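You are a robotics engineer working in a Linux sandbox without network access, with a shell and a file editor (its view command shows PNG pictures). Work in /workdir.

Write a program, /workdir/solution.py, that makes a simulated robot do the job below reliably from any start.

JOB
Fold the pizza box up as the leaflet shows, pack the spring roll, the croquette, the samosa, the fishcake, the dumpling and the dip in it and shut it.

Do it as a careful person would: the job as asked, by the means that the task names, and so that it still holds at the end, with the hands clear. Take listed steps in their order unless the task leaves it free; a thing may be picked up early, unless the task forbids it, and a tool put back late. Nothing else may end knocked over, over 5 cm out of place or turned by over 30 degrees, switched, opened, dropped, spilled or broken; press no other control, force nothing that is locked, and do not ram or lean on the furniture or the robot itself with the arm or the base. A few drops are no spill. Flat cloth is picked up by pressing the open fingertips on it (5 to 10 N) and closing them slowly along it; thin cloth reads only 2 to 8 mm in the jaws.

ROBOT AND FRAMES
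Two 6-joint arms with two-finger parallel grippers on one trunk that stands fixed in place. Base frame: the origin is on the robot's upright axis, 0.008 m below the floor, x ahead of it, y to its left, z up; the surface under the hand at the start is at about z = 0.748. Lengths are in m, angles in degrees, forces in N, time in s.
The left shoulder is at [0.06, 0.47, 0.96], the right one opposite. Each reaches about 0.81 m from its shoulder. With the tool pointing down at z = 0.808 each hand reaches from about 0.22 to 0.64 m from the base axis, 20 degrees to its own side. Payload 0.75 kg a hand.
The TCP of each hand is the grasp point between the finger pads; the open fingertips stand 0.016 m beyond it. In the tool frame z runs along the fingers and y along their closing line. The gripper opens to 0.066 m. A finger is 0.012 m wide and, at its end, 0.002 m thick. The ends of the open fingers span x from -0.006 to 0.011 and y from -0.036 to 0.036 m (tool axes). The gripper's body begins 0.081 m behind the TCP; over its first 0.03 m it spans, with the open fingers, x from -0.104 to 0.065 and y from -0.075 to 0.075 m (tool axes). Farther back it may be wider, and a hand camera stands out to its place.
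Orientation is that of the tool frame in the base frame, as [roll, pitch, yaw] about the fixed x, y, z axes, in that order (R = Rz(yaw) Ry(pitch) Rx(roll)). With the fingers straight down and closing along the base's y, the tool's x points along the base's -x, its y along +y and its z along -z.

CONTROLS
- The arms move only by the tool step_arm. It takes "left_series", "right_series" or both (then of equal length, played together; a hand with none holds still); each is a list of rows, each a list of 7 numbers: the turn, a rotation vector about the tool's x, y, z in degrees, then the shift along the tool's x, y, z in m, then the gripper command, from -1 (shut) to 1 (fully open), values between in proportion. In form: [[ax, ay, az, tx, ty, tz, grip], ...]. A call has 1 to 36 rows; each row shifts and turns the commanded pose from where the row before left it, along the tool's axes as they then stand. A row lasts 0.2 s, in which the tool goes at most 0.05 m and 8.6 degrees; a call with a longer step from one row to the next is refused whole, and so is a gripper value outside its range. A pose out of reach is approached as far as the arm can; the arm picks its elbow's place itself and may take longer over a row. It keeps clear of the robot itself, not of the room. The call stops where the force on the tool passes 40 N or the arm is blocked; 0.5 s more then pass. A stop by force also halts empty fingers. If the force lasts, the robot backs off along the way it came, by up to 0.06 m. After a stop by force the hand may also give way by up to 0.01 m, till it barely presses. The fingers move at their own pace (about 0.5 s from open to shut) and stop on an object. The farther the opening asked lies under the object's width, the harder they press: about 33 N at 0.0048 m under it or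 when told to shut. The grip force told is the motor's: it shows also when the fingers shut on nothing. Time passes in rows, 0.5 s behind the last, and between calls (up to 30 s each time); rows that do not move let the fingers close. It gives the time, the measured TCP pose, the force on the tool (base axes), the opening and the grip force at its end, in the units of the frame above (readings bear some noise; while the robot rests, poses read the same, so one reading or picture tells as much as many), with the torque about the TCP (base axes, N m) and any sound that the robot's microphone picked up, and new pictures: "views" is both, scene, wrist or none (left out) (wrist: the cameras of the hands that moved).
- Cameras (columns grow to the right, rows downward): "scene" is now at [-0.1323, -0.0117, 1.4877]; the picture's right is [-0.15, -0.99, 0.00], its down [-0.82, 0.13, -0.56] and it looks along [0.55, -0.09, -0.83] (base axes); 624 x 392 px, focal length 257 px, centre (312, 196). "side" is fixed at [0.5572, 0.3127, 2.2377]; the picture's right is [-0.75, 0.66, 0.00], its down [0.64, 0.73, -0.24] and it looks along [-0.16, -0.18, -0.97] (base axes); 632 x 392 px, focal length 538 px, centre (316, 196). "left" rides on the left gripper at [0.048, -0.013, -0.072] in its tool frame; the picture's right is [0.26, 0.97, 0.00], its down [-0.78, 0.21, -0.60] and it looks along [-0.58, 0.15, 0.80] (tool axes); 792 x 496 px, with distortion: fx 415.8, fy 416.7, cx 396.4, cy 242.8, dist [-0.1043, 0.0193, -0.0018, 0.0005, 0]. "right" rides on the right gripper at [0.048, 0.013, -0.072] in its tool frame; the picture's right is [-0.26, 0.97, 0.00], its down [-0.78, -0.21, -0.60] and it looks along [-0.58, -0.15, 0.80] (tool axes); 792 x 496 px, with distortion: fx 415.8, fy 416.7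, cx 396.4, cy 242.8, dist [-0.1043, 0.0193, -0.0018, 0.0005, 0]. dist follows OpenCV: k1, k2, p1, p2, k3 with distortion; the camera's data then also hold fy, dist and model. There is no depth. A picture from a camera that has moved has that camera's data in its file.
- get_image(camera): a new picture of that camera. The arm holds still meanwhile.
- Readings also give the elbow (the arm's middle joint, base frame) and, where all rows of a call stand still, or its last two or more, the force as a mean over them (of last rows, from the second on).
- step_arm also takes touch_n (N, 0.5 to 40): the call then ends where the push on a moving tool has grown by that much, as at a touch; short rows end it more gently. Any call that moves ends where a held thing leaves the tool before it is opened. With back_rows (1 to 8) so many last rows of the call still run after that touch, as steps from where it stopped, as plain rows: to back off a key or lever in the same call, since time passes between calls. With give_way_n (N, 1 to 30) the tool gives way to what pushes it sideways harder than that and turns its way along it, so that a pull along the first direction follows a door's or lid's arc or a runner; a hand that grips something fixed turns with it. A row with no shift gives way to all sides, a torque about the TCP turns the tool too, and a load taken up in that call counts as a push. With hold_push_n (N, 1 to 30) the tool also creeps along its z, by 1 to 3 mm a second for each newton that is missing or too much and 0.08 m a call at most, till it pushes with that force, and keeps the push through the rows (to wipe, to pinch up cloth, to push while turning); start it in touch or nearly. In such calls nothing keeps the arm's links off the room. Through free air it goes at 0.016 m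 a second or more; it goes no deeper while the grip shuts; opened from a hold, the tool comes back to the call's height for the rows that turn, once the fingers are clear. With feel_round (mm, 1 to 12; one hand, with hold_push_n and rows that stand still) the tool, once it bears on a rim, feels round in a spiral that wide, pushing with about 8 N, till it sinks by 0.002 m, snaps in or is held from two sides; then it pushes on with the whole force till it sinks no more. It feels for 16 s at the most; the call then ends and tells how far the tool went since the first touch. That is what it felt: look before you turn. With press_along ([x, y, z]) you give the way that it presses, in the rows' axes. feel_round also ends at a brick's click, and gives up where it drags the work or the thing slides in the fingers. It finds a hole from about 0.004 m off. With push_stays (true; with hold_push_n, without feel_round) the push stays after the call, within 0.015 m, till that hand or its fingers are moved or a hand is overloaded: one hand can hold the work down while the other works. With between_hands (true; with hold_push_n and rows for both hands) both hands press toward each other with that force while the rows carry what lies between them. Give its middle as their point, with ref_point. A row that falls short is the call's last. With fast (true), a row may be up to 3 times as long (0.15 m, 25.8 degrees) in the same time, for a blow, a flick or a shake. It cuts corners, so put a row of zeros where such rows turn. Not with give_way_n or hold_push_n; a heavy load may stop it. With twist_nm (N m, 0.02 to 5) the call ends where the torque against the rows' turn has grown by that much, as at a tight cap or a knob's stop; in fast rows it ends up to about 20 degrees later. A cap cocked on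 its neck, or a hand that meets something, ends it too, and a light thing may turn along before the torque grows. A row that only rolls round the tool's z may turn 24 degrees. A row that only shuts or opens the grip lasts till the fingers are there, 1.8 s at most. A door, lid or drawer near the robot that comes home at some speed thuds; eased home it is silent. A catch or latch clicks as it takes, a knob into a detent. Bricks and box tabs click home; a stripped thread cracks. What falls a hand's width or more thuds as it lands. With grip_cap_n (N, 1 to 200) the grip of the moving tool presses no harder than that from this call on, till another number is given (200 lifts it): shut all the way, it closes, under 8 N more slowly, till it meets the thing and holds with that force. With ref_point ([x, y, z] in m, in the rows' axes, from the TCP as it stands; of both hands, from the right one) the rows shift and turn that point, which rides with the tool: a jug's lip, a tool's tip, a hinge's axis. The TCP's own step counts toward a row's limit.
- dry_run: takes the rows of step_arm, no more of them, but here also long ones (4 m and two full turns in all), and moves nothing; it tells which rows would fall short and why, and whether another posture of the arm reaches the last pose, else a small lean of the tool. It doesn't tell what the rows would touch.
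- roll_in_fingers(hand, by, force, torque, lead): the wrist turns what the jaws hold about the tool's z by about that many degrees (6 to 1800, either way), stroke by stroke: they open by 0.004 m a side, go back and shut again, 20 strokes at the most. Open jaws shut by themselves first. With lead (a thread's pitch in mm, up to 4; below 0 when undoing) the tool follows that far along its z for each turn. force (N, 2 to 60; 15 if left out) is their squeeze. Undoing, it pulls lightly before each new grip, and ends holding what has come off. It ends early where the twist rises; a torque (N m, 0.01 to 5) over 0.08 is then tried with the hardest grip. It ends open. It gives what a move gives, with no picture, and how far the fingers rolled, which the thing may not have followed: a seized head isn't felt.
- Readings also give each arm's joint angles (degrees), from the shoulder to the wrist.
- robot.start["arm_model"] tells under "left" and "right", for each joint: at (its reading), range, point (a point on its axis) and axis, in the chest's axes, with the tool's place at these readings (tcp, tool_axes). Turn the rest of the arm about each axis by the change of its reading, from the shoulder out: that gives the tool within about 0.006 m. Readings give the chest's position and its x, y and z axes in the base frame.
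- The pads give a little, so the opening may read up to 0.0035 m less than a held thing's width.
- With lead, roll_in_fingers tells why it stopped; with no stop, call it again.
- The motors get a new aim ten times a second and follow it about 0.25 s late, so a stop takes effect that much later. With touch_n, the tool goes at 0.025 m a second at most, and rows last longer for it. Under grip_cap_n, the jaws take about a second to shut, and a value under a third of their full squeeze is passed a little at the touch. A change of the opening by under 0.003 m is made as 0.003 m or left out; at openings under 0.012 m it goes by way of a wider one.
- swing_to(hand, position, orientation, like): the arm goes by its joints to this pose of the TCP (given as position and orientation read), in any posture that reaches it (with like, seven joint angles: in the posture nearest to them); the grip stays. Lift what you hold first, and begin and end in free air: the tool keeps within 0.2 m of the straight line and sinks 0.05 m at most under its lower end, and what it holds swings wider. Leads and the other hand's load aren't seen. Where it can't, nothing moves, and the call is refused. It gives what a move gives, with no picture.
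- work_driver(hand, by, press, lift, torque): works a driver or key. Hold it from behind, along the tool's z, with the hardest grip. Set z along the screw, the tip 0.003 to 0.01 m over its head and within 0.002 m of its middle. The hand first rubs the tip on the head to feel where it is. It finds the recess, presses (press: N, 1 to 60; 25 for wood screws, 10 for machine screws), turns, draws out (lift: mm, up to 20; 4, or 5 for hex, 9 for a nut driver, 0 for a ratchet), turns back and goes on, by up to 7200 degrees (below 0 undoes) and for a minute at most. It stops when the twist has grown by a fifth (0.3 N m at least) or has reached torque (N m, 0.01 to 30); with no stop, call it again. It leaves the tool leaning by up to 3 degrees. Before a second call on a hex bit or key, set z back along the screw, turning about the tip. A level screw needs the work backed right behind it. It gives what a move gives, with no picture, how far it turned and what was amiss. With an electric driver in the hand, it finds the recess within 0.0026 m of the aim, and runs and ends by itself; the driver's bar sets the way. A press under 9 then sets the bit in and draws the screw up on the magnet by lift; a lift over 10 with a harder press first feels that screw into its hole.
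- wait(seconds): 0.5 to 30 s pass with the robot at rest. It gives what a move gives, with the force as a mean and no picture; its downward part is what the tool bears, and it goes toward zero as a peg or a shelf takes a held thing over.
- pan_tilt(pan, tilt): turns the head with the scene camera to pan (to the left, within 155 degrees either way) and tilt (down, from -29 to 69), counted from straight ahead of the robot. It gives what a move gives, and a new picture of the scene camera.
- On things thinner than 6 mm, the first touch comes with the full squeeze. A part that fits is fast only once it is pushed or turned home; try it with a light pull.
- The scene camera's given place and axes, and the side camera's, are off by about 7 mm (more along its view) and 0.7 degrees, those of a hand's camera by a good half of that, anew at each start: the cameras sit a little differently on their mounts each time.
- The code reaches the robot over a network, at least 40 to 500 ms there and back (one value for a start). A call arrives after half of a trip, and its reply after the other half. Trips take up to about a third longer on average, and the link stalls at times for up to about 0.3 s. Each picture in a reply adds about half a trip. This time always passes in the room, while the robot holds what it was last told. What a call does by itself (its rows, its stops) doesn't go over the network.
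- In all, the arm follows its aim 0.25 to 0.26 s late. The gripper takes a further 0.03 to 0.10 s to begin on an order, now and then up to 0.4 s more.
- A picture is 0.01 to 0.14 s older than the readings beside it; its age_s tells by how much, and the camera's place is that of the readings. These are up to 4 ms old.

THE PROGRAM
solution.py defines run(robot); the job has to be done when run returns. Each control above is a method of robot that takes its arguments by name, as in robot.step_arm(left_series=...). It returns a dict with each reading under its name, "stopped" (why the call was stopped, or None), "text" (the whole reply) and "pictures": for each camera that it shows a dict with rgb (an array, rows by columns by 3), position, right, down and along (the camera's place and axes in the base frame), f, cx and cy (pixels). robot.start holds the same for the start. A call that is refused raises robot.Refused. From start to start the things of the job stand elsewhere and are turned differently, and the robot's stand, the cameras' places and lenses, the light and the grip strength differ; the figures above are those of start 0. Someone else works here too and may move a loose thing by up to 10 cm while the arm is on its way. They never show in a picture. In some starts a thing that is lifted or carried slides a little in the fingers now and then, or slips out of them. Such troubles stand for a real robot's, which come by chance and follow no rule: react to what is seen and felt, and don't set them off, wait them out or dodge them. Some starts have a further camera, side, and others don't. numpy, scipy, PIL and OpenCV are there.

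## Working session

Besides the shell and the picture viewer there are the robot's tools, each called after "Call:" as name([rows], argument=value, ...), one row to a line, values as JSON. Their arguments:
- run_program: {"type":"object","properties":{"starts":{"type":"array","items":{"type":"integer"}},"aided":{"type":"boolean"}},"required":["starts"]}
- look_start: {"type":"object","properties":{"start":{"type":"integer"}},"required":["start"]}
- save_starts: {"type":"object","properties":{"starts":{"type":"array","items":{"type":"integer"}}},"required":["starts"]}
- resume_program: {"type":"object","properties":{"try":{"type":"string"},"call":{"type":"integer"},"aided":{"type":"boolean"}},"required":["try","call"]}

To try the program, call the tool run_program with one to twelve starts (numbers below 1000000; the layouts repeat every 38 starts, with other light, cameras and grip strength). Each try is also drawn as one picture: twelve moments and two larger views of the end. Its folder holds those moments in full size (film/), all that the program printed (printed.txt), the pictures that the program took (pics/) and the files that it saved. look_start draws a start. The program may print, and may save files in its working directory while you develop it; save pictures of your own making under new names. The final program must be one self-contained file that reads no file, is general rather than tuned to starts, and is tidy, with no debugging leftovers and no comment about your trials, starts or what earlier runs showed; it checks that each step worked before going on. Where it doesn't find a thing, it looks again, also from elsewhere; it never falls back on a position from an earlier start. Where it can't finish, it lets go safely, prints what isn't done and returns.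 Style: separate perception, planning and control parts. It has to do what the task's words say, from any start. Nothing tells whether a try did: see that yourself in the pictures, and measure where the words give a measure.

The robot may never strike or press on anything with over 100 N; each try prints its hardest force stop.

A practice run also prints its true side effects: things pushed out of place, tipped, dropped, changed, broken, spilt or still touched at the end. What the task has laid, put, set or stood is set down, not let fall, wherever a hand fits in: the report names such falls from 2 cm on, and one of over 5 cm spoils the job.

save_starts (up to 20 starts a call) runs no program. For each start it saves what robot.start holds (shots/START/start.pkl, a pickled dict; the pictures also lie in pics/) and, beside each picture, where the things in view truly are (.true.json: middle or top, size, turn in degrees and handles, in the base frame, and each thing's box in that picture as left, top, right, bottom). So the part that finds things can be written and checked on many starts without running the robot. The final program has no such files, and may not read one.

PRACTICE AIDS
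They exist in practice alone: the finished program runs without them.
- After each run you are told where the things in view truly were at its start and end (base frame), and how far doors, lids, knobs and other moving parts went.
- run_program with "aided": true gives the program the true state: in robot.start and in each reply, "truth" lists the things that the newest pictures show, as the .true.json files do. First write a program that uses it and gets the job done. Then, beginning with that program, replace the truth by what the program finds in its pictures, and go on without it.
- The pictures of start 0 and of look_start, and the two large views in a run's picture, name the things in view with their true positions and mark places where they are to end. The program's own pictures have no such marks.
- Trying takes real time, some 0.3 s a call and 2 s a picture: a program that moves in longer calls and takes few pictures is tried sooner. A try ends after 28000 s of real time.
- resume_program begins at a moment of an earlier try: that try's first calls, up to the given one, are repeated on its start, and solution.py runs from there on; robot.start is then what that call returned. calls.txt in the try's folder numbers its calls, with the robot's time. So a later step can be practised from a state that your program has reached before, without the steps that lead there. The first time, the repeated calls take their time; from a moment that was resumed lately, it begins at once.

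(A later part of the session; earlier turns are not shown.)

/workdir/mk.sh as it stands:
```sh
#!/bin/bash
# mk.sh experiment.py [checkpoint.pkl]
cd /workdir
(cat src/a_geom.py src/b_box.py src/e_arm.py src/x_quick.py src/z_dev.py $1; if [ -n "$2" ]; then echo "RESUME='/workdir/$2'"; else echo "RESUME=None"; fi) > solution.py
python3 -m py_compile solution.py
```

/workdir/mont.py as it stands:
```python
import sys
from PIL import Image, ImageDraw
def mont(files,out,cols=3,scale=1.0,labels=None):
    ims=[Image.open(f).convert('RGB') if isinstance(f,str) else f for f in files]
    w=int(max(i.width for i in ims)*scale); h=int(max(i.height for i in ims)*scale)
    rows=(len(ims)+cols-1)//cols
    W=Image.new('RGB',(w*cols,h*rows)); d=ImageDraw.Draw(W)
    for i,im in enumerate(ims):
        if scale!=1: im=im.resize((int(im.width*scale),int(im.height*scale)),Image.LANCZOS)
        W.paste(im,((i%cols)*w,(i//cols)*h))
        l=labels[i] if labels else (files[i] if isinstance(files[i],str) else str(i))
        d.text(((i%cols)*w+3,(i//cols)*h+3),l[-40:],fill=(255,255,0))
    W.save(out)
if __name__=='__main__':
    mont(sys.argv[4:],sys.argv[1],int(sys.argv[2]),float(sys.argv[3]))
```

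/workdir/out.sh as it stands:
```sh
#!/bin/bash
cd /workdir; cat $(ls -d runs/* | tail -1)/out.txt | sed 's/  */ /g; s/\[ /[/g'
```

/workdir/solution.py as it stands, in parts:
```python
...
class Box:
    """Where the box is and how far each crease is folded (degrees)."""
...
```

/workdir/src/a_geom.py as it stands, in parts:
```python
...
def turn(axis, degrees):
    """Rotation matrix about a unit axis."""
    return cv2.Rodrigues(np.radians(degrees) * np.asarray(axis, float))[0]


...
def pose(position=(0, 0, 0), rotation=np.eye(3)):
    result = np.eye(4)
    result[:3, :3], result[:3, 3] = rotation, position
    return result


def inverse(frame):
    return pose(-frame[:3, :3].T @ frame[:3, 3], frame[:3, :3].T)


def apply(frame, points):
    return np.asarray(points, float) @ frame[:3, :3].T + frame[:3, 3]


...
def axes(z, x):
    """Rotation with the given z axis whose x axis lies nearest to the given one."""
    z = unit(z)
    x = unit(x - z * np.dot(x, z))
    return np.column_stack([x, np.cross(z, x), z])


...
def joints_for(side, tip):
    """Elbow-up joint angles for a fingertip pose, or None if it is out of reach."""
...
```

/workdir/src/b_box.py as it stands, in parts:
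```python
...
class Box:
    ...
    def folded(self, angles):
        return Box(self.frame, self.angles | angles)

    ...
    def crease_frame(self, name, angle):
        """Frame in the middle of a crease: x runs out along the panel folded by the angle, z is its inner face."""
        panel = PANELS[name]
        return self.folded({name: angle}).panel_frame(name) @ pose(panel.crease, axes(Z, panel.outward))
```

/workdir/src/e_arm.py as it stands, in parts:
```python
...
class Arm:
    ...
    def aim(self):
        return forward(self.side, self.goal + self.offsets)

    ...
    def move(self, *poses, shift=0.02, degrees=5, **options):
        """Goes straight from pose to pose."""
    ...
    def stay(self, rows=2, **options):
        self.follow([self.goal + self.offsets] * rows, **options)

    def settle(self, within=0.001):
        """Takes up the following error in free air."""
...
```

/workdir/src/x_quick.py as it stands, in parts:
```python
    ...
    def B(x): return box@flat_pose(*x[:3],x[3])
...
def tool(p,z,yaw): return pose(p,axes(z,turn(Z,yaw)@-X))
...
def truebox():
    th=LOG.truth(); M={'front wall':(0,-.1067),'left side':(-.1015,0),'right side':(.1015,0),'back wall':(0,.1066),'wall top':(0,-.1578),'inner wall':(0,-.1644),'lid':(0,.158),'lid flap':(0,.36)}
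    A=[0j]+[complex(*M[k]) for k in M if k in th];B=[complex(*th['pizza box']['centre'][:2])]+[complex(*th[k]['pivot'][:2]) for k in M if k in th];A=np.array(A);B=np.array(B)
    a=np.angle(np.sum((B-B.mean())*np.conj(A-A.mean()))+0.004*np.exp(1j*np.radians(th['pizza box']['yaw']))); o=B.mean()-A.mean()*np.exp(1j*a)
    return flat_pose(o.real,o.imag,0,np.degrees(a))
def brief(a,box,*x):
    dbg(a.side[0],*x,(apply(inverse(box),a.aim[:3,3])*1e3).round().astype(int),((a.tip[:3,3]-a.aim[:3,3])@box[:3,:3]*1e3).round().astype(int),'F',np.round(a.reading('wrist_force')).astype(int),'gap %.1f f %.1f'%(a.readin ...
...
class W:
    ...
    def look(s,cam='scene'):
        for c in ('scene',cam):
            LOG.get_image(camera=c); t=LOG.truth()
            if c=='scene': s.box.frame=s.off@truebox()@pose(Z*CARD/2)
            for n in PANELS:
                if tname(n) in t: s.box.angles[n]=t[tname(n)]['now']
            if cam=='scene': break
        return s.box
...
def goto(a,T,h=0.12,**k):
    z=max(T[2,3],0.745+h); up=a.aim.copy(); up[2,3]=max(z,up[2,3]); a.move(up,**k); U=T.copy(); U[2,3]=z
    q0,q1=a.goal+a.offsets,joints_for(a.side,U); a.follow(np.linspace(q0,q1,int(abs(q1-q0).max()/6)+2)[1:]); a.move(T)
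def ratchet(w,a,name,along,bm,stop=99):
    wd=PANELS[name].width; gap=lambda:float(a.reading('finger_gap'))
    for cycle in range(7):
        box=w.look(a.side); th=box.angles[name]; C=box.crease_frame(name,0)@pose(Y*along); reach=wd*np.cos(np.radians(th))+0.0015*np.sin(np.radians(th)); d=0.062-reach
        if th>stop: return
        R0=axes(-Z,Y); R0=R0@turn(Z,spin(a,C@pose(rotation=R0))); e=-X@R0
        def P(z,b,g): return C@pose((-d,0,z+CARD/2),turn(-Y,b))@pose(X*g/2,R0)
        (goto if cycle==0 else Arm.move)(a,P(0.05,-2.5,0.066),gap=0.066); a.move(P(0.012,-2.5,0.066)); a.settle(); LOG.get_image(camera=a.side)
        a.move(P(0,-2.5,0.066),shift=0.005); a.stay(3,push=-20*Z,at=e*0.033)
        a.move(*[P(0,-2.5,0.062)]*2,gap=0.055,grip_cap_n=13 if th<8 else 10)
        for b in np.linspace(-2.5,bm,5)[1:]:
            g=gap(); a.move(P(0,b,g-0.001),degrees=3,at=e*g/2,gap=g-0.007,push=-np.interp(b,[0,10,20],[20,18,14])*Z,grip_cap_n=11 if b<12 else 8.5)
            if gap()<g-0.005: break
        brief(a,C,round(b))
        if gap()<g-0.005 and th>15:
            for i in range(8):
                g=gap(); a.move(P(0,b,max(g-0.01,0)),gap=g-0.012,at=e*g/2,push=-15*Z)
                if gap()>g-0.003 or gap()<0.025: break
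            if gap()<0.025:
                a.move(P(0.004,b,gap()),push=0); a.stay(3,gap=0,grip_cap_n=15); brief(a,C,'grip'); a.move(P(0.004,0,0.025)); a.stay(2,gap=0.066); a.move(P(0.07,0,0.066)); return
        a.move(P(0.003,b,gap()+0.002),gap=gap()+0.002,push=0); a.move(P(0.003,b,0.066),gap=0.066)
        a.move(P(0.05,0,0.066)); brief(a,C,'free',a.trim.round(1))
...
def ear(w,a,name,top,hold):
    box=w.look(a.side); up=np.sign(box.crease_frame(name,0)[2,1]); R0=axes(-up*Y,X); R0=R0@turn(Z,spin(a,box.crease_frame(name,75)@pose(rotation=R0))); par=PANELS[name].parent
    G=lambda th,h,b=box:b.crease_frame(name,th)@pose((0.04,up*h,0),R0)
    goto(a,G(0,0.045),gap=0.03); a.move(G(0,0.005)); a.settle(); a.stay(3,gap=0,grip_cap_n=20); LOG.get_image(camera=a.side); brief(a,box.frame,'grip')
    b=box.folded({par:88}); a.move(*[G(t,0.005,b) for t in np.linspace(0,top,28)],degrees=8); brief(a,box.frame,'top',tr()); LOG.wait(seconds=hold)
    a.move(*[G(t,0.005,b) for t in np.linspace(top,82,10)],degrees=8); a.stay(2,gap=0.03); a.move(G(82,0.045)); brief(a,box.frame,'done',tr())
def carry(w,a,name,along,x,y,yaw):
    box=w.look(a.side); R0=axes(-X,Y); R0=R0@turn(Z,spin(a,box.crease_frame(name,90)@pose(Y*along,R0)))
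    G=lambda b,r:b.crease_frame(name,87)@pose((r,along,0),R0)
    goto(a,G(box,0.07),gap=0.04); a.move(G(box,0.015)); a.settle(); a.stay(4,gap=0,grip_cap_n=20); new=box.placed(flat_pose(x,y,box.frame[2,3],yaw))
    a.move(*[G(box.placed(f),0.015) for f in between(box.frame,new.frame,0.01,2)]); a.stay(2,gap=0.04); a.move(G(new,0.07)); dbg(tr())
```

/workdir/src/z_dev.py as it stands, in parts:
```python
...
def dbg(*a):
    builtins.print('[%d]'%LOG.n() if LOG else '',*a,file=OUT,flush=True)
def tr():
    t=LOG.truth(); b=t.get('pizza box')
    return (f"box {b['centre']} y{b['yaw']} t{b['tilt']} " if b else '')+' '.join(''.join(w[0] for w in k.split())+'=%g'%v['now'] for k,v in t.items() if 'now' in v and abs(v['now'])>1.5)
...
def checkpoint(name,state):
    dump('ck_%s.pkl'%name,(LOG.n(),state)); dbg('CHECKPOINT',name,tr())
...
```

Call:
resume_program(try="019_start8", call=155, aided=true)

```text
start 8: the program ran to its end; ended at 387 s after 120 calls; force stops 0; side effects: none; picture: runs/024_start8/film.png
truly, at the start (base frame, m): pizza box middle [0.416, 0.12, 0.745], turned -4.0 degrees; spring roll middle [0.392, -0.221, 0.765], turned -85.0 degrees; pizza box inside top [0.416, 0.122, 0.746], turned -4.0 degrees; croquette middle [0.461, -0.26, 0.766], turned -94.0 degrees; samosa middle [0.474, -0.174, 0.763], turned -79.0 degrees; fishcake middle [0.541, -0.264, 0.762], turned -89.0 degrees; dumpling middle [0.554, -0.179, 0.766], turned -97.0 degrees; dip middle [0.625, -0.218, 0.769], turned -74.0 degrees; pizza box left front ear middle [0.28, -0.002, 0.745], turned to -0.0 degrees (shut 90.0, open 0.0); pizza box left side middle [0.289, 0.13, 0.745], turned to 0.0 degrees (shut 90.0, open 0.0); pizza box front wall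 middle [0.406, -0.012, 0.745], turned to -0.0 degrees (shut 90.0, open 0.0); chopping board middle [0.51, -0.219, 0.748], turned -89.0 degrees; pizza box wall top middle [0.404, -0.04, 0.745], turned to -0.0 degrees (shut 90.0, open 0.0); pizza box inner wall middle [0.402, -0.069, 0.745], turned to 0.0 degrees (shut 90.0, open 0.0); pizza box left back ear middle [0.3, 0.261, 0.745], turned to 0.0 degrees (shut 90.0, open 0.0); pizza box right front ear middle [0.533, -0.022, 0.745], turned to -0.0 degrees (shut 90.0, open 0.0)
truly, at the end (base frame, m): pizza box middle [0.378, 0.149, 0.745], turned 1.0 degrees; spring roll middle [0.392, -0.221, 0.765], turned -85.0 degrees; pizza box inside top [0.378, 0.151, 0.746], turned 1.0 degrees; croquette middle [0.461, -0.26, 0.766], turned -94.0 degrees; samosa middle [0.474, -0.174, 0.763], turned -79.0 degrees; fishcake middle [0.541, -0.264, 0.762], turned -89.0 degrees; dumpling middle [0.554, -0.179, 0.766], turned -97.0 degrees; dip middle [0.625, -0.218, 0.769], turned -74.0 degrees; pizza box right side middle [0.482, 0.151, 0.77], turned to 84.3 degrees (shut 90.0, open 0.0); pizza box right back ear middle [0.481, 0.283, 0.77], turned to -1.1 degrees (shut 90.0, open 0.0); pizza box back wall middle [0.376, 0.282, 0.745], turned to -0.2 degrees (shut 90.0, open 0.0); pizza box right front ear middle [0.485, 0.019, 0.77], turned to -1.1 degrees (shut 90.0, open 0.0); pizza box front wall middle [0.38, 0.017, 0.745], turned to 0.1 degrees (shut 90.0, open 0.0); pizza box left side middle [0.274, 0.148, 0.77], turned to 84.9 degrees (shut 90.0, open 0.0); pizza box inner wall middle [0.381, -0.04, 0.745], turned to 0.0 degrees (shut 90.0, open 0.0); pizza box left back ear middle [0.272, 0.279, 0.77], turned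 to -1.1 degrees (shut 90.0, open 0.0)
truly, parts that move: pizza box left front ear turns from 90 (shut) to 0 (open) degrees: -0 at the start, -13 to 146.3 on the way, 73.8 at the end; pizza box left side turns from 90 (shut) to 0 (open) degrees: 0 at the start, 0 to 142.1 on the way, 84.9 at the end; pizza box front wall turns from 90 (shut) to 0 (open) degrees: -0 at the start, -0 to 0.2 on the way, 0.1 at the end; pizza box wall top turns from 90 (shut) to 0 (open) degrees: -0 at the start, -0 to -0 on the way, -0 at the end; pizza box inner wall turns from 90 (shut) to 0 (open) degrees: 0 at the start, 0 to 0 on the way, 0 at the end; pizza box left back ear turns from 90 (shut) to 0 (open) degrees: 0 at the start, -13.3 to 0.6 on the way, -1.1 at the end; pizza box right front ear turns from 90 (shut) to 0 (open) degrees: -0 at the start, -1.2 to -0 on the way, -1.1 at the end; pizza box right side turns from 90 (shut) to 0 (open) degrees: 83 at the start, 83 to 86.8 on the way, 84.3 at the end
```

```bash
cd /workdir; ./out.sh
```

```text
[169] box [0.405, 0.14, 0.745] y-4.0 t0 rs=84.3
[187] l 40 [11 0 20] [1 0 2] F [-6 5 23] gap 55.2 f 5.2 0 ls=50.2 rs=84.2
[190] l free [-0. -0.5 0.2 0. 0.3 -0.5] [22 0 52] [1 1 2] F [4 -4 -2] gap 66.0 f 0.0 0 ls=21.4 rs=84.2
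[203] l 40 [5 0 17] [1 -1 2] F [-6 6 24] gap 46.6 f 6.5 0 ls=75.2 rs=84.2
[206] l free [0.2 -0.3 0.2 0.1 0.1 -0.4] [19 0 52] [0 -1 -1] F [4 -4 -2] gap 66.0 f 0.1 0 ls=35.2
[219] l 8 [8 0 5] [0 0 1] F [-5 3 27] gap 49.4 f 0.0 0 ls=52.8 rs=84
[224] l grip [-9 0 7] [-2 1 2] F [-1 0 0] gap 2.4 f 16.7 1 ls=93.5 rs=83.7
[232] l grip [6 -40 0] [0 -1 5] F [-2 2 2] gap 12.0 f 3.5 0 ls=72.5 rs=83.7
[237] l regrip [30 -40 -8] [2 1 2] F [3 -3 0] gap 1.9 f 32.7 0 ls=73.4 rs=83.6
[238] l top [18 -40 26] [5 2 2] F [-10 6 9] gap 2.4 f 33.3 0 ls=139.4 lbe=-4.6 lfe=-4.6 rs=83.6
[242] l done box [0.439, 0.136, 0.745] y-2.0 t0 ls=81.7 rs=83.6 [70 -40 0] [-1 -1 0] F [-1 0 -4] gap 29.8 f 0.1 0 ls=81.7 rs=83.6
[242] CHECKPOINT near box [0.439, 0.136, 0.745] y-2.0 t0 ls=81.7 rs=83.6
[254] l grip [-106 -143 32] [1 -2 2] F [0 -1 0] gap 1.9 f 20.5 0 ls=81.1 rs=83.6
[255] l top box [0.424, 0.148, 0.746] y6.0 t1 lfe=146 ls=89 rs=83.6 [-86 -67 33] [3 -2 3] F [5 -6 -2] gap 2.2 f 20.8 1 lfe=146 ls=89 rs=83.6
[259] l done box [0.423, 0.149, 0.745] y6.0 t0 lfe=73.8 ls=85 rs=83.6 [-73 -109 77] [3 -5 4] F [6 -8 -1] gap 30.0 f 0.1 0 lfe=73.8 ls=85 rs=83.6
[273] box [0.378, 0.149, 0.745] y1.0 t0 rs=84.3 ls=84.9
[275] EXC [('main', 505), ('ear', 444), ('spin', 408)] TypeError("'NoneType' object is not subscriptable")
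```

```bash
cd /workdir; cat > dev/e19.py <<'E'
def main(robot,w):
    L=w.arms['left']; carry(w,L,'near side',0.0,0.38,0.25,0)
    for n in ('near front ear','far front ear','far back ear','near back ear'): ear(w,L,n,168,5)
    checkpoint('ears',w)
E
./mk.sh dev/e19.py runs/024_start8/ck_near.pkl
```

```text
(no output)
```

Call:
resume_program(try="024_start8", call=242, aided=true)

```text
start 8: the program ran to its end; ended at 482 s after 82 calls; force stops 0; side effects: none; picture: runs/025_start8/film.png
truly, at the start (base frame, m): pizza box middle [0.416, 0.12, 0.745], turned -4.0 degrees; spring roll middle [0.392, -0.221, 0.765], turned -85.0 degrees; pizza box inside top [0.416, 0.122, 0.746], turned -4.0 degrees; croquette middle [0.461, -0.26, 0.766], turned -94.0 degrees; samosa middle [0.474, -0.174, 0.763], turned -79.0 degrees; fishcake middle [0.541, -0.264, 0.762], turned -89.0 degrees; dumpling middle [0.554, -0.179, 0.766], turned -97.0 degrees; dip middle [0.625, -0.218, 0.769], turned -74.0 degrees; pizza box left front ear middle [0.28, -0.002, 0.745], turned to -0.0 degrees (shut 90.0, open 0.0); pizza box left side middle [0.289, 0.13, 0.745], turned to 0.0 degrees (shut 90.0, open 0.0); pizza box front wall middle [0.406, -0.012, 0.745], turned to -0.0 degrees (shut 90.0, open 0.0); chopping board middle [0.51, -0.219, 0.748], turned -89.0 degrees; pizza box wall top middle [0.404, -0.04, 0.745], turned to -0.0 degrees (shut 90.0, open 0.0); pizza box inner wall middle [0.402, -0.069, 0.745], turned to 0.0 degrees (shut 90.0, open 0.0); pizza box left back ear middle [0.3, 0.261, 0.745], turned to 0.0 degrees (shut 90.0, open 0.0); pizza box right front ear middle [0.533, -0.022, 0.745], turned to -0.0 degrees (shut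 90.0, open 0.0)
truly, at the end (base frame, m): pizza box middle [0.35, 0.238, 0.745], turned -6.0 degrees; spring roll middle [0.392, -0.221, 0.765], turned -85.0 degrees; pizza box inside top [0.35, 0.24, 0.746], turned -6.0 degrees; croquette middle [0.461, -0.26, 0.766], turned -94.0 degrees; samosa middle [0.474, -0.174, 0.763], turned -79.0 degrees; fishcake middle [0.541, -0.264, 0.762], turned -89.0 degrees; dumpling middle [0.554, -0.179, 0.766], turned -97.0 degrees; dip middle [0.625, -0.218, 0.769], turned -74.0 degrees; pizza box left back ear middle [0.285, 0.358, 0.772], turned to 70.3 degrees (shut 90.0, open 0.0); pizza box back wall middle [0.364, 0.37, 0.745], turned to -0.2 degrees (shut 90.0, open 0.0); pizza box left side middle [0.247, 0.249, 0.77], turned to 85.2 degrees (shut 90.0, open 0.0); pizza box right back ear middle [0.437, 0.34, 0.773], turned to 74.8 degrees (shut 90.0, open 0.0); pizza box left lid wing middle [0.261, 0.512, 0.745], turned to 0.2 degrees (shut 90.0, open 0.0); pizza box lid middle [0.377, 0.496, 0.745], turned to 0.2 degrees (shut 90.0, open 0.0); pizza box right side middle [0.453, 0.227, 0.77], turned to 84.4 degrees (shut 90.0, open 0.0); pizza box left front ear middle [0.263, 0.135, 0.772], turned to 73.3 degrees (shut 90.0, open 0.0)
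truly, parts that move: pizza box left front ear turns from 90 (shut) to 0 (open) degrees: -0 at the start, -13 to 154.1 on the way, 73.3 at the end; pizza box left side turns from 90 (shut) to 0 (open) degrees: 0 at the start, 0 to 142.1 on the way, 85.2 at the end; pizza box front wall turns from 90 (shut) to 0 (open) degrees: -0 at the start, -0 to 0.2 on the way, 0 at the end; pizza box wall top turns from 90 (shut) to 0 (open) degrees: -0 at the start, -0 to -0 on the way, -0 at the end; pizza box inner wall turns from 90 (shut) to 0 (open) degrees: 0 at the start, 0 to 0 on the way, 0 at the end; pizza box left back ear turns from 90 (shut) to 0 (open) degrees: 0 at the start, -13.3 to 149.8 on the way, 70.3 at the end; pizza box right front ear turns from 90 (shut) to 0 (open) degrees: -0 at the start, -1.2 to 157.2 on the way, 74.5 at the end; pizza box right side turns from 90 (shut) to 0 (open) degrees: 83 at the start, 83 to 88 on the way, 84.4 at the end
```

```bash
cd /workdir; ./out.sh
```

```text
[256] box [0.38, 0.246, 0.745] y0.0 t0 ls=84.8 rs=83.5
[268] l grip [-104 -143 32] [-3 2 -1] F [1 -3 -1] gap 2.2 f 21.0 0 ls=84 rs=83.5
[269] l top box [0.353, 0.27, 0.745] y12.0 t0 lfe=154.1 ls=87.2 rs=83.4 [-94 -64 32] [-1 1 -1] F [5 -4 -2] gap 1.9 f 20.0 0 lfe=154.1 ls=87.2 rs=83.4
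[273] l done box [0.354, 0.269, 0.745] y13.0 t0 lfe=72.8 ls=85 rs=83.4 [-69 -109 75] [-1 1 -2] F [4 -6 -2] gap 30.0 f 0.1 0 lfe=72.8 ls=85 rs=83.4
[285] l grip [105 -143 32] [-1 -1 1] F [-4 3 -1] gap 1.9 f 20.0 0 rs=83.7 lfe=72.9 ls=85
[286] l top box [0.367, 0.288, 0.745] y4.0 t0 rfe=157.2 rs=88 lfe=73 ls=84.9 [94 -64 32] [0 -1 1] F [-6 3 5] gap 2.2 f 20.5 0 rfe=157.2 rs=88 lfe=73 ls=84.9
[290] l done box [0.367, 0.288, 0.745] y3.0 t0 rfe=74.4 rs=84.5 lfe=73 ls=84.9 [70 -109 76] [-2 2 -1] F [-1 0 -3] gap 30.0 f 0.2 0 rfe=74.4 rs=84.5 lfe=73 ls=84.9
[302] l grip [105 143 32] [-1 1 0] F [5 0 0] gap 2.2 f 18.8 0 rs=84.9 ls=84.8 rfe=74.4
[303] l top box [0.383, 0.276, 0.745] y12.0 t0 rbe=157.7 rs=87.4 rfe=74.5 ls=84.8 [94 64 32] [-2 0 0] F [-5 2 2] gap 2.2 f 18.5 0 rbe=157.7 rs=87.4 rfe=74.5 ls=84.8
[307] l done box [0.385, 0.274, 0.745] y12.0 t0 rbe=74.6 rs=84.6 ls=84.8 rfe=74.5 [69 109 75] [-1 1 1] F [-1 0 -3] gap 30.0 f 0.1 0 rbe=74.6 rs=84.6 ls=84.8 rfe=74.5
[319] l grip [-104 143 32] [0 1 -1] F [2 -1 2] gap 1.9 f 20.1 0 ls=84.3 rbe=74.7 rs=84.6
[320] l top box [0.351, 0.241, 0.746] y-5.0 t1 lbe=149.6 ls=87.5 rbe=74.7 lfe=73.1 rs=84.5 [-94 64 32] [-3 -1 3] F [4 -2 -2] gap 1.9 f 20.5 1 lbe=149.6 ls=87.5 rbe=74.7 lfe=73.1 rs=84.5
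[324] l done box [0.35, 0.238, 0.745] y-6.0 t0 lbe=70.3 ls=85.2 rbe=74.8 rs=84.4 lfe=73.3 [-69 109 75] [-4 -1 -1] F [4 -1 -2] gap 30.0 f 0.0 0 lbe=70.3 ls=85.2 rbe=74.8 rs=84.4 lfe=73.3
[324] CHECKPOINT ears box [0.35, 0.238, 0.745] y-6.0 t0 lbe=70.3 ls=85.2 rbe=74.8 rs=84.4 lfe=73.3
```

```bash
cd /workdir; python3 - <<'E'
s=open('src/x_quick.py').read()
s=s.replace("th=box.angles[name]; C=box.crease_frame(name,0)@pose(Y*along); reach","th=box.angles[name]\n        if name=='inner wall': th+=box.angles['wall top']; box=box.folded({'wall top':0,'front wall':0})\n        C=box.crease_frame(name,0)@pose(Y*along); reach")
s+='''
def front(w,t=40,xr=-0.065,xl=0.07):
    L,R=w.arms['left'],w.arms['right']; box=w.look('left'); B=box.frame
    goto(L,B@tool((0,0.04,0.012),-Z,90),gap=0.066); L.move(B@tool((0,0.04,0.001),-Z,90),shift=0.004); L.stay(3,push=-10*Z,at=(0,0,0)); box=w.look('left'); B=box.frame
    Rt=turn(X,t)@axes(-Z,X); up=turn(X,t)@Y
    def U(p,g=0): return B@pose(np.array(p)-up*g/2,Rt)
    def on(f,a,b,s,o=0.002): p=apply(inverse(B)@box.folded({'front wall':f,'wall top':a}).crease_frame('inner wall',b),(s,0,-o)); p[0]=xr; return p
    a0=np.array([box.angles[k] for k in('front wall','wall top','inner wall')]); e=on(*a0,0.05); dbg('edge',e,joints_for('right',U(e)),joints_for('right',U(on(90,70,65,0.022),0.04)))
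    goto(R,U((xr,e[1]-0.012,0.03)),gap=0,grip_cap_n=10); R.move(U((xr,e[1]-0.012,0.003))); R.settle(); R.move(U((xr,e[1]+0.006,0.003)),shift=0.004); brief(R,B,'under',tr())
    a1=np.array([88,27,22]); a2=np.array([90,70,65])
    for k in np.linspace(0,1,5)[1:]:
        R.move(*[U(on(*(a0+(a1-a0)*j),np.interp(j,[0,.3],[.04,.022]))) for j in np.linspace(k-0.25,k,5)[1:]],shift=0.008); w.look('right'); brief(R,B,k,tr())
    R.move(U(on(*a1,0.022),0.04),gap=0.04)
    for k in np.linspace(0,1,5)[1:]:
        R.move(*[U(on(*(a1+(a2-a1)*j),.022),0.04) for j in np.linspace(k-0.25,k,4)[1:]],shift=0.008); w.look('right'); brief(R,B,k,tr())
    checkpoint('over',w)
def home(w,xl=0.07):
    L,R=w.arms['left'],w.arms['right']; B=w.box.frame
    L.stay(2,push=0); goto(L,B@tool((xl,-0.1067+0.022,0.08),-Z,0)); w.look('left'); brief(L,B,tr())
    L.move(B@tool((xl,-0.1067+0.022,0.033),-Z,0),shift=0.008)
    for g,z in((0.05,0.028),(0.035,0.022),(0.02,0.018),(0.0,0.016)):
        L.move(*[B@tool((xl,-0.1067-0.003+max(g,0.012)/2,z),-Z,0)]*2,gap=g,grip_cap_n=200); w.look('left'); brief(L,B,g,tr())
    R.move(R.aim@pose(-Z*0.06),gap=0.05); L.stay(2,gap=0.04); L.move(L.aim@pose(-Z*0.08)); w.look('left'); dbg(tr())
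'''
open('src/x_quick.py','w').write(s)
E
cat > dev/e20.py <<'E'
def main(robot,w):
    L=w.arms['left']; carry(w,L,'near side',0.0,0.39,0.2,0)
    ratchet(w,L,'inner wall',0,40,stop=19); checkpoint('lift',w)
    front(w); home(w); checkpoint('front',w)
E
./mk.sh dev/e20.py runs/025_start8/ck_ears.pkl
```

```text
(no output)
```

Call:
resume_program(try="025_start8", call=324, aided=true)

```text
start 8: the program ran to its end; ended at 640 s after 135 calls; force stops 0; side effects: pizza box is still touched; picture: runs/026_start8/film.png
truly, at the start (base frame, m): pizza box middle [0.416, 0.12, 0.745], turned -4.0 degrees; spring roll middle [0.392, -0.221, 0.765], turned -85.0 degrees; pizza box inside top [0.416, 0.122, 0.746], turned -4.0 degrees; croquette middle [0.461, -0.26, 0.766], turned -94.0 degrees; samosa middle [0.474, -0.174, 0.763], turned -79.0 degrees; fishcake middle [0.541, -0.264, 0.762], turned -89.0 degrees; dumpling middle [0.554, -0.179, 0.766], turned -97.0 degrees; dip middle [0.625, -0.218, 0.769], turned -74.0 degrees; pizza box left front ear middle [0.28, -0.002, 0.745], turned to -0.0 degrees (shut 90.0, open 0.0); pizza box left side middle [0.289, 0.13, 0.745], turned to 0.0 degrees (shut 90.0, open 0.0); pizza box front wall middle [0.406, -0.012, 0.745], turned to -0.0 degrees (shut 90.0, open 0.0); chopping board middle [0.51, -0.219, 0.748], turned -89.0 degrees; pizza box wall top middle [0.404, -0.04, 0.745], turned to -0.0 degrees (shut 90.0, open 0.0); pizza box inner wall middle [0.402, -0.069, 0.745], turned to 0.0 degrees (shut 90.0, open 0.0); pizza box left back ear middle [0.3, 0.261, 0.745], turned to 0.0 degrees (shut 90.0, open 0.0); pizza box right front ear middle [0.533, -0.022, 0.745], turned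 to -0.0 degrees (shut 90.0, open 0.0)
truly, at the end (base frame, m): pizza box middle [0.379, 0.247, 0.745], turned 0.0 degrees; spring roll middle [0.392, -0.221, 0.765], turned -85.0 degrees; pizza box inside top [0.379, 0.249, 0.746], turned 0.0 degrees; croquette middle [0.461, -0.26, 0.766], turned -94.0 degrees; samosa middle [0.474, -0.174, 0.763], turned -79.0 degrees; fishcake middle [0.541, -0.264, 0.762], turned -89.0 degrees; dumpling middle [0.554, -0.179, 0.766], turned -97.0 degrees; dip middle [0.625, -0.218, 0.769], turned -74.0 degrees; pizza box back wall middle [0.379, 0.379, 0.745], turned to 0.0 degrees (shut 90.0, open 0.0); pizza box inner wall middle [0.378, 0.06, 0.757], turned to 0.7 degrees (shut 90.0, open 0.0); pizza box left back ear middle [0.303, 0.36, 0.772], turned to 70.9 degrees (shut 90.0, open 0.0); pizza box right back ear middle [0.456, 0.357, 0.773], turned to 75.1 degrees (shut 90.0, open 0.0); pizza box left side middle [0.275, 0.248, 0.77], turned to 85.0 degrees (shut 90.0, open 0.0); pizza box right side middle [0.483, 0.246, 0.77], turned to 84.4 degrees (shut 90.0, open 0.0); pizza box wall top middle [0.378, 0.086, 0.746], turned to 22.0 degrees (shut 90.0, open 0.0); pizza box left front ear middle [0.302, 0.136, 0.772], turned to 73.6 degrees (shut 90.0, open 0.0)
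truly, parts that move: pizza box left front ear turns from 90 (shut) to 0 (open) degrees: -0 at the start, -1.2 to 154.1 on the way, 73.6 at the end; pizza box left side turns from 90 (shut) to 0 (open) degrees: 0 at the start, 0 to 87.5 on the way, 85 at the end; pizza box front wall turns from 90 (shut) to 0 (open) degrees: -0 at the start, -0.9 to 2.1 on the way, 0 at the end; pizza box wall top turns from 90 (shut) to 0 (open) degrees: -0 at the start, -0 to 49.7 on the way, 22 at the end; pizza box inner wall turns from 90 (shut) to 0 (open) degrees: 0 at the start, -2 to 15.3 on the way, 0.7 at the end; pizza box left back ear turns from 90 (shut) to 0 (open) degrees: 0 at the start, -1.1 to 149.8 on the way, 70.9 at the end; pizza box right front ear turns from 90 (shut) to 0 (open) degrees: -0 at the start, -1.1 to 157.2 on the way, 75.1 at the end; pizza box back wall turns from 90 (shut) to 0 (open) degrees: 0 at the start, -0.8 to 0.3 on the way, 0 at the end
```

```bash
cd /workdir; ./out.sh
```

```text
[338] box [0.385, 0.201, 0.745] y1.0 t0 ls=85.2 lfe=73.1 lbe=70.5 rs=84.5 rfe=74.6
[343] NOTE the left wrist leant on something, up to 4 N 
[356] l 40 [8 0 19] [2 -1 0] F [4 -4 14] gap 48.0 f 0.1 0 wt=5.3 rfe=74.7 lfe=73.2 rs=84.5 ls=85.1 rbe=74.8
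[359] l free [0.3 -0.2 -0.1 0.3 0.3 -0.1] [19 0 52] [-1 -1 0] F [-6 9 1] gap 65.5 f 0.0 0 wt=5.3 rfe=74.7 lfe=73.2 rs=84.5 ls=85.1
[371] l 29 [12 0 16] [6 -1 1] F [3 -7 11] gap 53.3 f 4.5 0 iw=12.7 wt=25.1 rfe=74.8 lfe=73.3 rs=84.5 ls=85.1
[374] l free [0.3 0.1 -0.8 0.3 0.5 -0.2] [19 0 52] [0 0 -1] F [-6 7 1] gap 66.0 f 0.0 0 wt=7.3 rfe=74.8 lfe=73.3 rs=84.5 ls=85.1
[390] l 40 [8 0 20] [3 0 2] F [4 -8 14] gap 53.3 f 5.2 0 iw=13 wt=38.7 rfe=74.9 lfe=73.4 rs=84.4 ls=85.1 rbe=74.9
[393] l free [0.6 -0.1 0.4 0.1 0.1 -0.2] [19 0 51] [-4 -1 -3] F [-5 8 1] gap 65.8 f 0.1 0 wt=14.9 rfe=74.9 lfe=73.4 rs=84.4 ls=85.1
[409] l 40 [5 0 18] [8 -1 3] F [5 -6 17] gap 50.4 f 9.0 0 iw=15.3 wt=40.9 rfe=74.9 lfe=73.4 rs=84.4 ls=85.1 rbe=75
[412] l free [0.2 0.3 -0.6 0.2 0.5 -0.2] [18 0 51] [1 -1 -2] F [-5 7 2] gap 66.0 f 0.0 0 wt=15.9 rfe=74.9 lfe=73.4 rs=84.4 ls=85.1
[425] l 29 [10 0 16] [4 -2 1] F [3 -6 16] gap 53.5 f 6.9 0 iw=12.9 wt=40.2 lfe=73.4 rfe=74.9 ls=85.1 rs=84.4 rbe=75
[429] l free [0.3 -0. 0.4 0.2 -0. -0.2] [18 0 52] [-1 -2 -5] F [-5 7 1] gap 66.0 f 0.1 0 wt=18.2 rfe=75 lfe=73.4 rs=84.4 ls=85.1
[442] l 40 [4 0 18] [5 -1 2] F [3 -7 13] gap 47.3 f 9.8 0 iw=14 wt=49.7 rfe=75.1 lfe=73.6 rs=84.4 ls=85.1 rbe=75.1
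[445] l free [0.3 -0. -0.1 0.2 0.2 -0.2] [17 0 52] [0 -1 -2] F [-5 7 1] gap 66.0 f 0.0 0 wt=22 rfe=75.1 lfe=73.6 rs=84.4 ls=85
[447] CHECKPOINT lift box [0.379, 0.247, 0.745] y0.0 t0 wt=22 rfe=75.1 lfe=73.6 rs=84.4 ls=85
[456] edge [-0.065 -0.2108 0.0199] [56.0366 40.4801 96.9771 70.9479 21.8034 173.8617] [62.5378 54.8996 64.8484 37.1502 28.467 -144.6566]
[459] NOTE right hand out of reach, approached as far as the arm can row 5 (row 5: joint 6 at its end (1 is at the shoulder); short by 0.017 m and 1.0 degrees)
[459] EXC [('main', 527), ('front', 464), ('goto', 411), ('move', 311), ('follow', 294)] Setback('the right arm was held up: row 5 (row 5: joint 6 at its end (1 is at the shoulder); short by 0.017 m and 1.0 degrees)')
```

```bash
cd /workdir; python3 - <<'E'
s=open('src/x_quick.py').read()
s=s.replace("Rt=turn(X,t)@axes(-Z,X)","Rt=turn(X,t)@axes(-Z,-X)")
open('src/x_quick.py','w').write(s)
E
cat > dev/e20.py <<'E'
def main(robot,w):
    front(w); home(w); checkpoint('front',w)
E
./mk.sh dev/e20.py runs/026_start8/ck_lift.pkl
```

```text
(no output)
```

Call:
resume_program(try="026_start8", call=447, aided=true)

```text
start 8: the program ran to its end; ended at 674 s after 54 calls; force stops 1, the hardest at 40 N; side effects: pizza box inner is still touched; picture: runs/027_start8/film.png
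truly, at the start (base frame, m): pizza box middle [0.416, 0.12, 0.745], turned -4.0 degrees; spring roll middle [0.392, -0.221, 0.765], turned -85.0 degrees; pizza box inside top [0.416, 0.122, 0.746], turned -4.0 degrees; croquette middle [0.461, -0.26, 0.766], turned -94.0 degrees; samosa middle [0.474, -0.174, 0.763], turned -79.0 degrees; fishcake middle [0.541, -0.264, 0.762], turned -89.0 degrees; dumpling middle [0.554, -0.179, 0.766], turned -97.0 degrees; dip middle [0.625, -0.218, 0.769], turned -74.0 degrees; pizza box left front ear middle [0.28, -0.002, 0.745], turned to -0.0 degrees (shut 90.0, open 0.0); pizza box left side middle [0.289, 0.13, 0.745], turned to 0.0 degrees (shut 90.0, open 0.0); pizza box front wall middle [0.406, -0.012, 0.745], turned to -0.0 degrees (shut 90.0, open 0.0); chopping board middle [0.51, -0.219, 0.748], turned -89.0 degrees; pizza box wall top middle [0.404, -0.04, 0.745], turned to -0.0 degrees (shut 90.0, open 0.0); pizza box inner wall middle [0.402, -0.069, 0.745], turned to 0.0 degrees (shut 90.0, open 0.0); pizza box left back ear middle [0.3, 0.261, 0.745], turned to 0.0 degrees (shut 90.0, open 0.0); pizza box right front ear middle [0.533, -0.022, 0.745], turned to -0.0 degrees (shut 90.0, open 0.0)
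truly, at the end (base frame, m): pizza box middle [0.383, 0.246, 0.745], turned -1.0 degrees; spring roll middle [0.392, -0.221, 0.765], turned -85.0 degrees; pizza box inside top [0.383, 0.248, 0.746], turned -1.0 degrees; croquette middle [0.461, -0.26, 0.766], turned -94.0 degrees; samosa middle [0.474, -0.174, 0.763], turned -79.0 degrees; fishcake middle [0.541, -0.264, 0.762], turned -89.0 degrees; dumpling middle [0.554, -0.179, 0.766], turned -97.0 degrees; dip middle [0.625, -0.218, 0.769], turned -74.0 degrees; pizza box left front ear middle [0.309, 0.153, 0.769], turned to 109.0 degrees (shut 90.0, open 0.0); pizza box inner wall middle [0.382, 0.167, 0.793], turned to 6.6 degrees (shut 90.0, open 0.0); pizza box wall top middle [0.381, 0.139, 0.795], turned to 93.9 degrees (shut 90.0, open 0.0); pizza box front wall middle [0.381, 0.137, 0.77], turned to 85.1 degrees (shut 90.0, open 0.0); pizza box right side middle [0.484, 0.245, 0.77], turned to 91.6 degrees (shut 90.0, open 0.0); pizza box left side middle [0.282, 0.247, 0.77], turned to 91.6 degrees (shut 90.0, open 0.0); pizza box right back ear middle [0.458, 0.356, 0.769], turned to 75.1 degrees (shut 90.0, open 0.0); pizza box left back ear middle [0.311, 0.36, 0.769], turned to 70.9 degrees (shut 90.0, open 0.0)
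truly, parts that move: pizza box left front ear turns from 90 (shut) to 0 (open) degrees: -0 at the start, -0 to 111 on the way, 109 at the end; pizza box left side turns from 90 (shut) to 0 (open) degrees: 0 at the start, 0 to 91.6 on the way, 91.6 at the end; pizza box front wall turns from 90 (shut) to 0 (open) degrees: -0 at the start, -0.9 to 85.6 on the way, 85.1 at the end; pizza box wall top turns from 90 (shut) to 0 (open) degrees: -0 at the start, -0 to 93.9 on the way, 93.9 at the end; pizza box inner wall turns from 90 (shut) to 0 (open) degrees: 0 at the start, -2 to 15.3 on the way, 6.6 at the end; pizza box left back ear turns from 90 (shut) to 0 (open) degrees: 0 at the start, 0 to 70.9 on the way, 70.9 at the end; pizza box right front ear turns from 90 (shut) to 0 (open) degrees: -0 at the start, -0 to 75.1 on the way, 75.1 at the end; pizza box back wall turns from 90 (shut) to 0 (open) degrees: -0.2 at the start, -0.2 to -0 on the way, 0 at the end
```

```bash
cd /workdir; ./out.sh
```

```text
[456] edge [-0.065 -0.2108 0.0199] [55.4552 40.8595 96.1497 69.8068 22.3257 -5.3675] [62.028 55.3971 63.8172 36.9586 29.1604 35.2757]
[465] r under box [0.379, 0.247, 0.745] y0.0 t0 wt=19.2 lbe=70.9 rbe=75.1 lfe=73.6 ls=85 [-65 -205 3] [-2 -6 -3] F [-7 -16 8] gap 0.0 f 0.0 0 wt=19.2 lbe=70.9 rbe=75.1 lfe=73.6 ls=85
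[468] r 0.25 box [0.379, 0.247, 0.745] y0.0 t0 iw=11 lfe=73.6 wt=47.9 fw=9.6 lbe=70.9 rbe=75.1 ls=85 [-65 -176 42] [-2 -2 1] F [-5 -9 2] gap 0.0 f 0.0 0 iw=11 lfe=73.6 wt=47.9 fw=9.6 lbe=70.9 rbe=75.1 ls=85
[471] r 0.5 box [0.379, 0.247, 0.745] y0.0 t0 iw=11.5 lfe=73.6 wt=58.8 fw=23.4 lbe=70.9 rbe=75.1 ls=85 [-65 -151 63] [-1 -6 -6] F [-4 -11 2] gap 0.0 f 0.0 0 iw=11.5 lfe=73.6 wt=58.8 fw=23.4 lbe=70.9 rbe=75.1 ls=85
[474] r 0.75 box [0.379, 0.247, 0.745] y0.0 t0 iw=10.3 lfe=81.1 wt=58 fw=51.7 lbe=70.9 rbe=75.1 ls=82 [-65 -119 75] [4 -4 -1] F [-4 -10 3] gap 0.2 f 0.2 0 iw=10.3 lfe=81.1 wt=58 fw=51.7 lbe=70.9 rbe=75.1 ls=82
[477] r 1.0 box [0.379, 0.247, 0.745] y0.0 t0 lfe=88.5 iw=8.2 wt=51.4 fw=84.5 lbe=70.9 rbe=75.1 ls=82 [-65 -83 74] [3 -3 0] F [-4 -10 3] gap 0.5 f 0.1 0 lfe=88.5 iw=8.2 wt=51.4 fw=84.5 lbe=70.9 rbe=75.1 ls=82
[481] r 0.25 box [0.379, 0.247, 0.745] y0.0 t0 lfe=98.2 iw=12 wt=80.3 fw=76.4 lbe=70.9 rbe=75.1 ls=83.1 [-65 -81 53] [3 6 19] F [-4 -8 8] gap 39.6 f 0.2 0 lfe=98.2 iw=12 wt=80.3 fw=76.4 lbe=70.9 rbe=75.1 ls=83.1
[484] r 0.5 box [0.379, 0.247, 0.745] y0.0 t0 lfe=104.9 iw=11.9 wt=80.9 fw=81.2 lbe=70.9 rbe=75.1 ls=84.6 [-65 -80 44] [3 9 26] F [-2 -5 11] gap 39.1 f 0.0 0 lfe=104.9 iw=11.9 wt=80.9 fw=81.2 lbe=70.9 rbe=75.1 ls=84.6
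[487] r 0.75 box [0.379, 0.247, 0.745] y0.0 t0 lfe=111 iw=11.7 wt=89.7 fw=85.5 lbe=70.9 ls=91.6 rbe=75.1 [-65 -78 35] [3 12 29] F [2 5 11] gap 39.1 f 0.0 0 lfe=111 iw=11.7 wt=89.7 fw=85.5 lbe=70.9 ls=91.6 rbe=75.1
[490] r 1.0 box [0.379, 0.247, 0.745] y0.0 t0 lfe=110.8 iw=11.6 wt=90 fw=85.4 lbe=70.9 ls=91.6 rbe=75.1 [-65 -80 26] [3 13 37] F [2 2 16] gap 38.6 f 0.1 0 lfe=110.8 iw=11.6 wt=90 fw=85.4 lbe=70.9 ls=91.6 rbe=75.1
[490] CHECKPOINT over box [0.379, 0.247, 0.745] y0.0 t0 lfe=110.8 iw=11.6 wt=90 fw=85.4 lbe=70.9 ls=91.6 rbe=75.1
[496] l box [0.379, 0.247, 0.745] y0.0 t0 lfe=110.1 iw=11.6 wt=90 fw=85.6 rs=91.6 ls=91.6 rbe=75.1 lbe=70.9 [70 -85 80] [0 0 -2] F [2 0 1] gap 66.0 f 0.0 0 lfe=110.1 iw=11.6 wt=90 fw=85.6 rs=91.6 ls=91.6 rbe=75.1 lbe=70.9
[500] l 0.05 box [0.379, 0.247, 0.745] y0.0 t0 lfe=109.3 iw=7.3 wt=93.6 fw=85.2 rs=91.6 ls=91.6 rbe=75.1 lbe=70.9 [70 -85 28] [1 -9 24] F [-8 6 30] gap 49.2 f 0.1 0 lfe=109.3 iw=7.3 wt=93.6 fw=85.2 rs=91.6 ls=91.6 rbe=75.1 lbe=70.9
[501] STOPPED stopped in row 2 (left hand): the force on the tool passed its limit at 40 N (the readings are from after the stop); the commanded pose is now the measured one
[501] EXC [('main', 525), ('home', 477), ('move', 311), ('follow', 294)] Setback('the left arm was held up: stopped in row 2 (left hand): the force on the tool passed its limit at 40 N (the readings are from after the stop); the commanded pose is now the measured one')
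```

```bash
cd /workdir; cat > /tmp/t.py <<'E'
import sys; sys.path.insert(0,'/workdir')
from solution import *
box=Box(np.eye(4))
def on(f,a,b,s,o=0.002): return apply(box.folded({'front wall':f,'wall top':a}).crease_frame('inner wall',b),(s,0,-o))
print(on(88,27,22,.022),on(90,70,65,.022),on(66,25.7,16.7,.022))
E
python3 /tmp/t.py; ls runs/027_start8 | head -40; python3 mont.py /tmp/m.png 3 0.55 runs/027_start8/c0477_right.jpg runs/027_start8/c0481_right.jpg runs/027_start8/c0490_right.jpg runs/027_start8/c0496_left.jpg runs/027_start8/c0456_left.jpg runs/027_start8/c0489_scene.jpg
```

```text
[ 0.     -0.091   0.0735] [ 0.     -0.0835  0.0392] [ 0.     -0.1222  0.0748]
c0000_left.jpg
c0448_scene.jpg
c0449_left.jpg
c0455_scene.jpg
c0456_left.jpg
c0467_scene.jpg
c0468_right.jpg
c0470_scene.jpg
c0471_right.jpg
c0473_scene.jpg
c0474_right.jpg
c0476_scene.jpg
c0477_right.jpg
c0480_scene.jpg
c0481_right.jpg
c0483_scene.jpg
c0484_right.jpg
c0486_scene.jpg
c0487_right.jpg
c0489_scene.jpg
c0490_right.jpg
c0495_scene.jpg
c0496_left.jpg
c0499_scene.jpg
c0500_left.jpg
calls.txt
ck_over.pkl
film
film.png
log.pkl
out.txt
pics
printed.txt
solution.py
```

View /tmp/m.png

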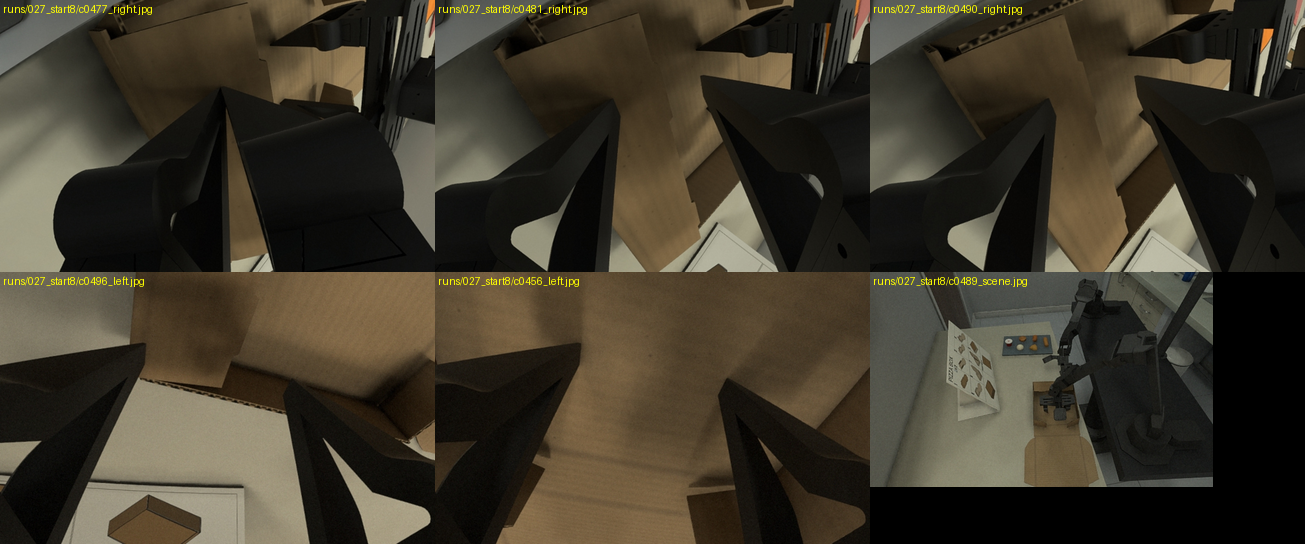

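```bash
cd /workdir; python3 - <<'E'
s=open('src/x_quick.py').read()
s=s.replace("    A=[0j]+[complex","    M={k:v for k,v in M.items() if k in th and abs(th[k]['pivot'][2]-th['pizza box']['centre'][2])<0.004}\n    A=[0j]+[complex")
s=s.replace("a1=np.array([88,27,22]); a2=np.array([90,70,65])","a1=np.array([85,50,10]); a2=np.array([90,92,43])")
open('src/x_quick.py','w').write(s)
E
./mk.sh dev/e20.py runs/026_start8/ck_lift.pkl
```

```text
(no output)
```

Call:
resume_program(try="026_start8", call=447, aided=true)

```text
start 8: the program ran to its end; ended at 675 s after 57 calls; force stops 1, the hardest at 40 N; side effects: pizza box front is still touched; pizza box roll is still touched; pizza box inner is still touched; picture: runs/028_start8/film.png
truly, at the start (base frame, m): pizza box middle [0.416, 0.12, 0.745], turned -4.0 degrees; spring roll middle [0.392, -0.221, 0.765], turned -85.0 degrees; pizza box inside top [0.416, 0.122, 0.746], turned -4.0 degrees; croquette middle [0.461, -0.26, 0.766], turned -94.0 degrees; samosa middle [0.474, -0.174, 0.763], turned -79.0 degrees; fishcake middle [0.541, -0.264, 0.762], turned -89.0 degrees; dumpling middle [0.554, -0.179, 0.766], turned -97.0 degrees; dip middle [0.625, -0.218, 0.769], turned -74.0 degrees; pizza box left front ear middle [0.28, -0.002, 0.745], turned to -0.0 degrees (shut 90.0, open 0.0); pizza box left side middle [0.289, 0.13, 0.745], turned to 0.0 degrees (shut 90.0, open 0.0); pizza box front wall middle [0.406, -0.012, 0.745], turned to -0.0 degrees (shut 90.0, open 0.0); chopping board middle [0.51, -0.219, 0.748], turned -89.0 degrees; pizza box wall top middle [0.404, -0.04, 0.745], turned to -0.0 degrees (shut 90.0, open 0.0); pizza box inner wall middle [0.402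, -0.069, 0.745], turned to 0.0 degrees (shut 90.0, open 0.0); pizza box left back ear middle [0.3, 0.261, 0.745], turned to 0.0 degrees (shut 90.0, open 0.0); pizza box right front ear middle [0.533, -0.022, 0.745], turned to -0.0 degrees (shut 90.0, open 0.0)
truly, at the end (base frame, m): pizza box middle [0.385, 0.247, 0.745], turned -1.0 degrees; spring roll middle [0.392, -0.221, 0.765], turned -85.0 degrees; pizza box inside top [0.385, 0.248, 0.746], turned -1.0 degrees; croquette middle [0.461, -0.26, 0.766], turned -94.0 degrees; samosa middle [0.474, -0.174, 0.763], turned -79.0 degrees; fishcake middle [0.541, -0.264, 0.762], turned -89.0 degrees; dumpling middle [0.554, -0.179, 0.766], turned -97.0 degrees; dip middle [0.625, -0.218, 0.769], turned -74.0 degrees; pizza box right front ear middle [0.458, 0.151, 0.771], turned to 106.4 degrees (shut 90.0, open 0.0); pizza box left front ear middle [0.31, 0.152, 0.771], turned to 105.9 degrees (shut 90.0, open 0.0); pizza box inner wall middle [0.384, 0.153, 0.796], turned to 14.4 degrees (shut 90.0, open 0.0); pizza box wall top middle [0.383, 0.125, 0.793], turned to 93.5 degrees (shut 90.0, open 0.0); pizza box front wall middle [0.383, 0.131, 0.768], turned to 68.5 degrees (shut 90.0, open 0.0); pizza box right side middle [0.487, 0.245, 0.77], turned to 88.9 degrees (shut 90.0, open 0.0); pizza box left side middle [0.283, 0.248, 0.77], turned to 89.0 degrees (shut 90.0, open 0.0); pizza box right back ear middle [0.461, 0.356, 0.771], turned to 75.1 degrees (shut 90.0, open 0.0)
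truly, parts that move: pizza box left front ear turns from 90 (shut) to 0 (open) degrees: -0 at the start, -0 to 116.4 on the way, 105.9 at the end; pizza box left side turns from 90 (shut) to 0 (open) degrees: 0 at the start, 0 to 89 on the way, 89 at the end; pizza box front wall turns from 90 (shut) to 0 (open) degrees: -0 at the start, -0 to 80 on the way, 68.5 at the end; pizza box wall top turns from 90 (shut) to 0 (open) degrees: -0 at the start, -0 to 96.9 on the way, 93.5 at the end; pizza box inner wall turns from 90 (shut) to 0 (open) degrees: 0 at the start, 0 to 14.4 on the way, 14.4 at the end; pizza box left back ear turns from 90 (shut) to 0 (open) degrees: 0 at the start, 0 to 70.9 on the way, 70.9 at the end; pizza box right front ear turns from 90 (shut) to 0 (open) degrees: -0 at the start, -0 to 116.3 on the way, 106.4 at the end; pizza box right side turns from 90 (shut) to 0 (open) degrees: 84.4 at the start, 84.4 to 88.9 on the way, 88.9 at the end
```

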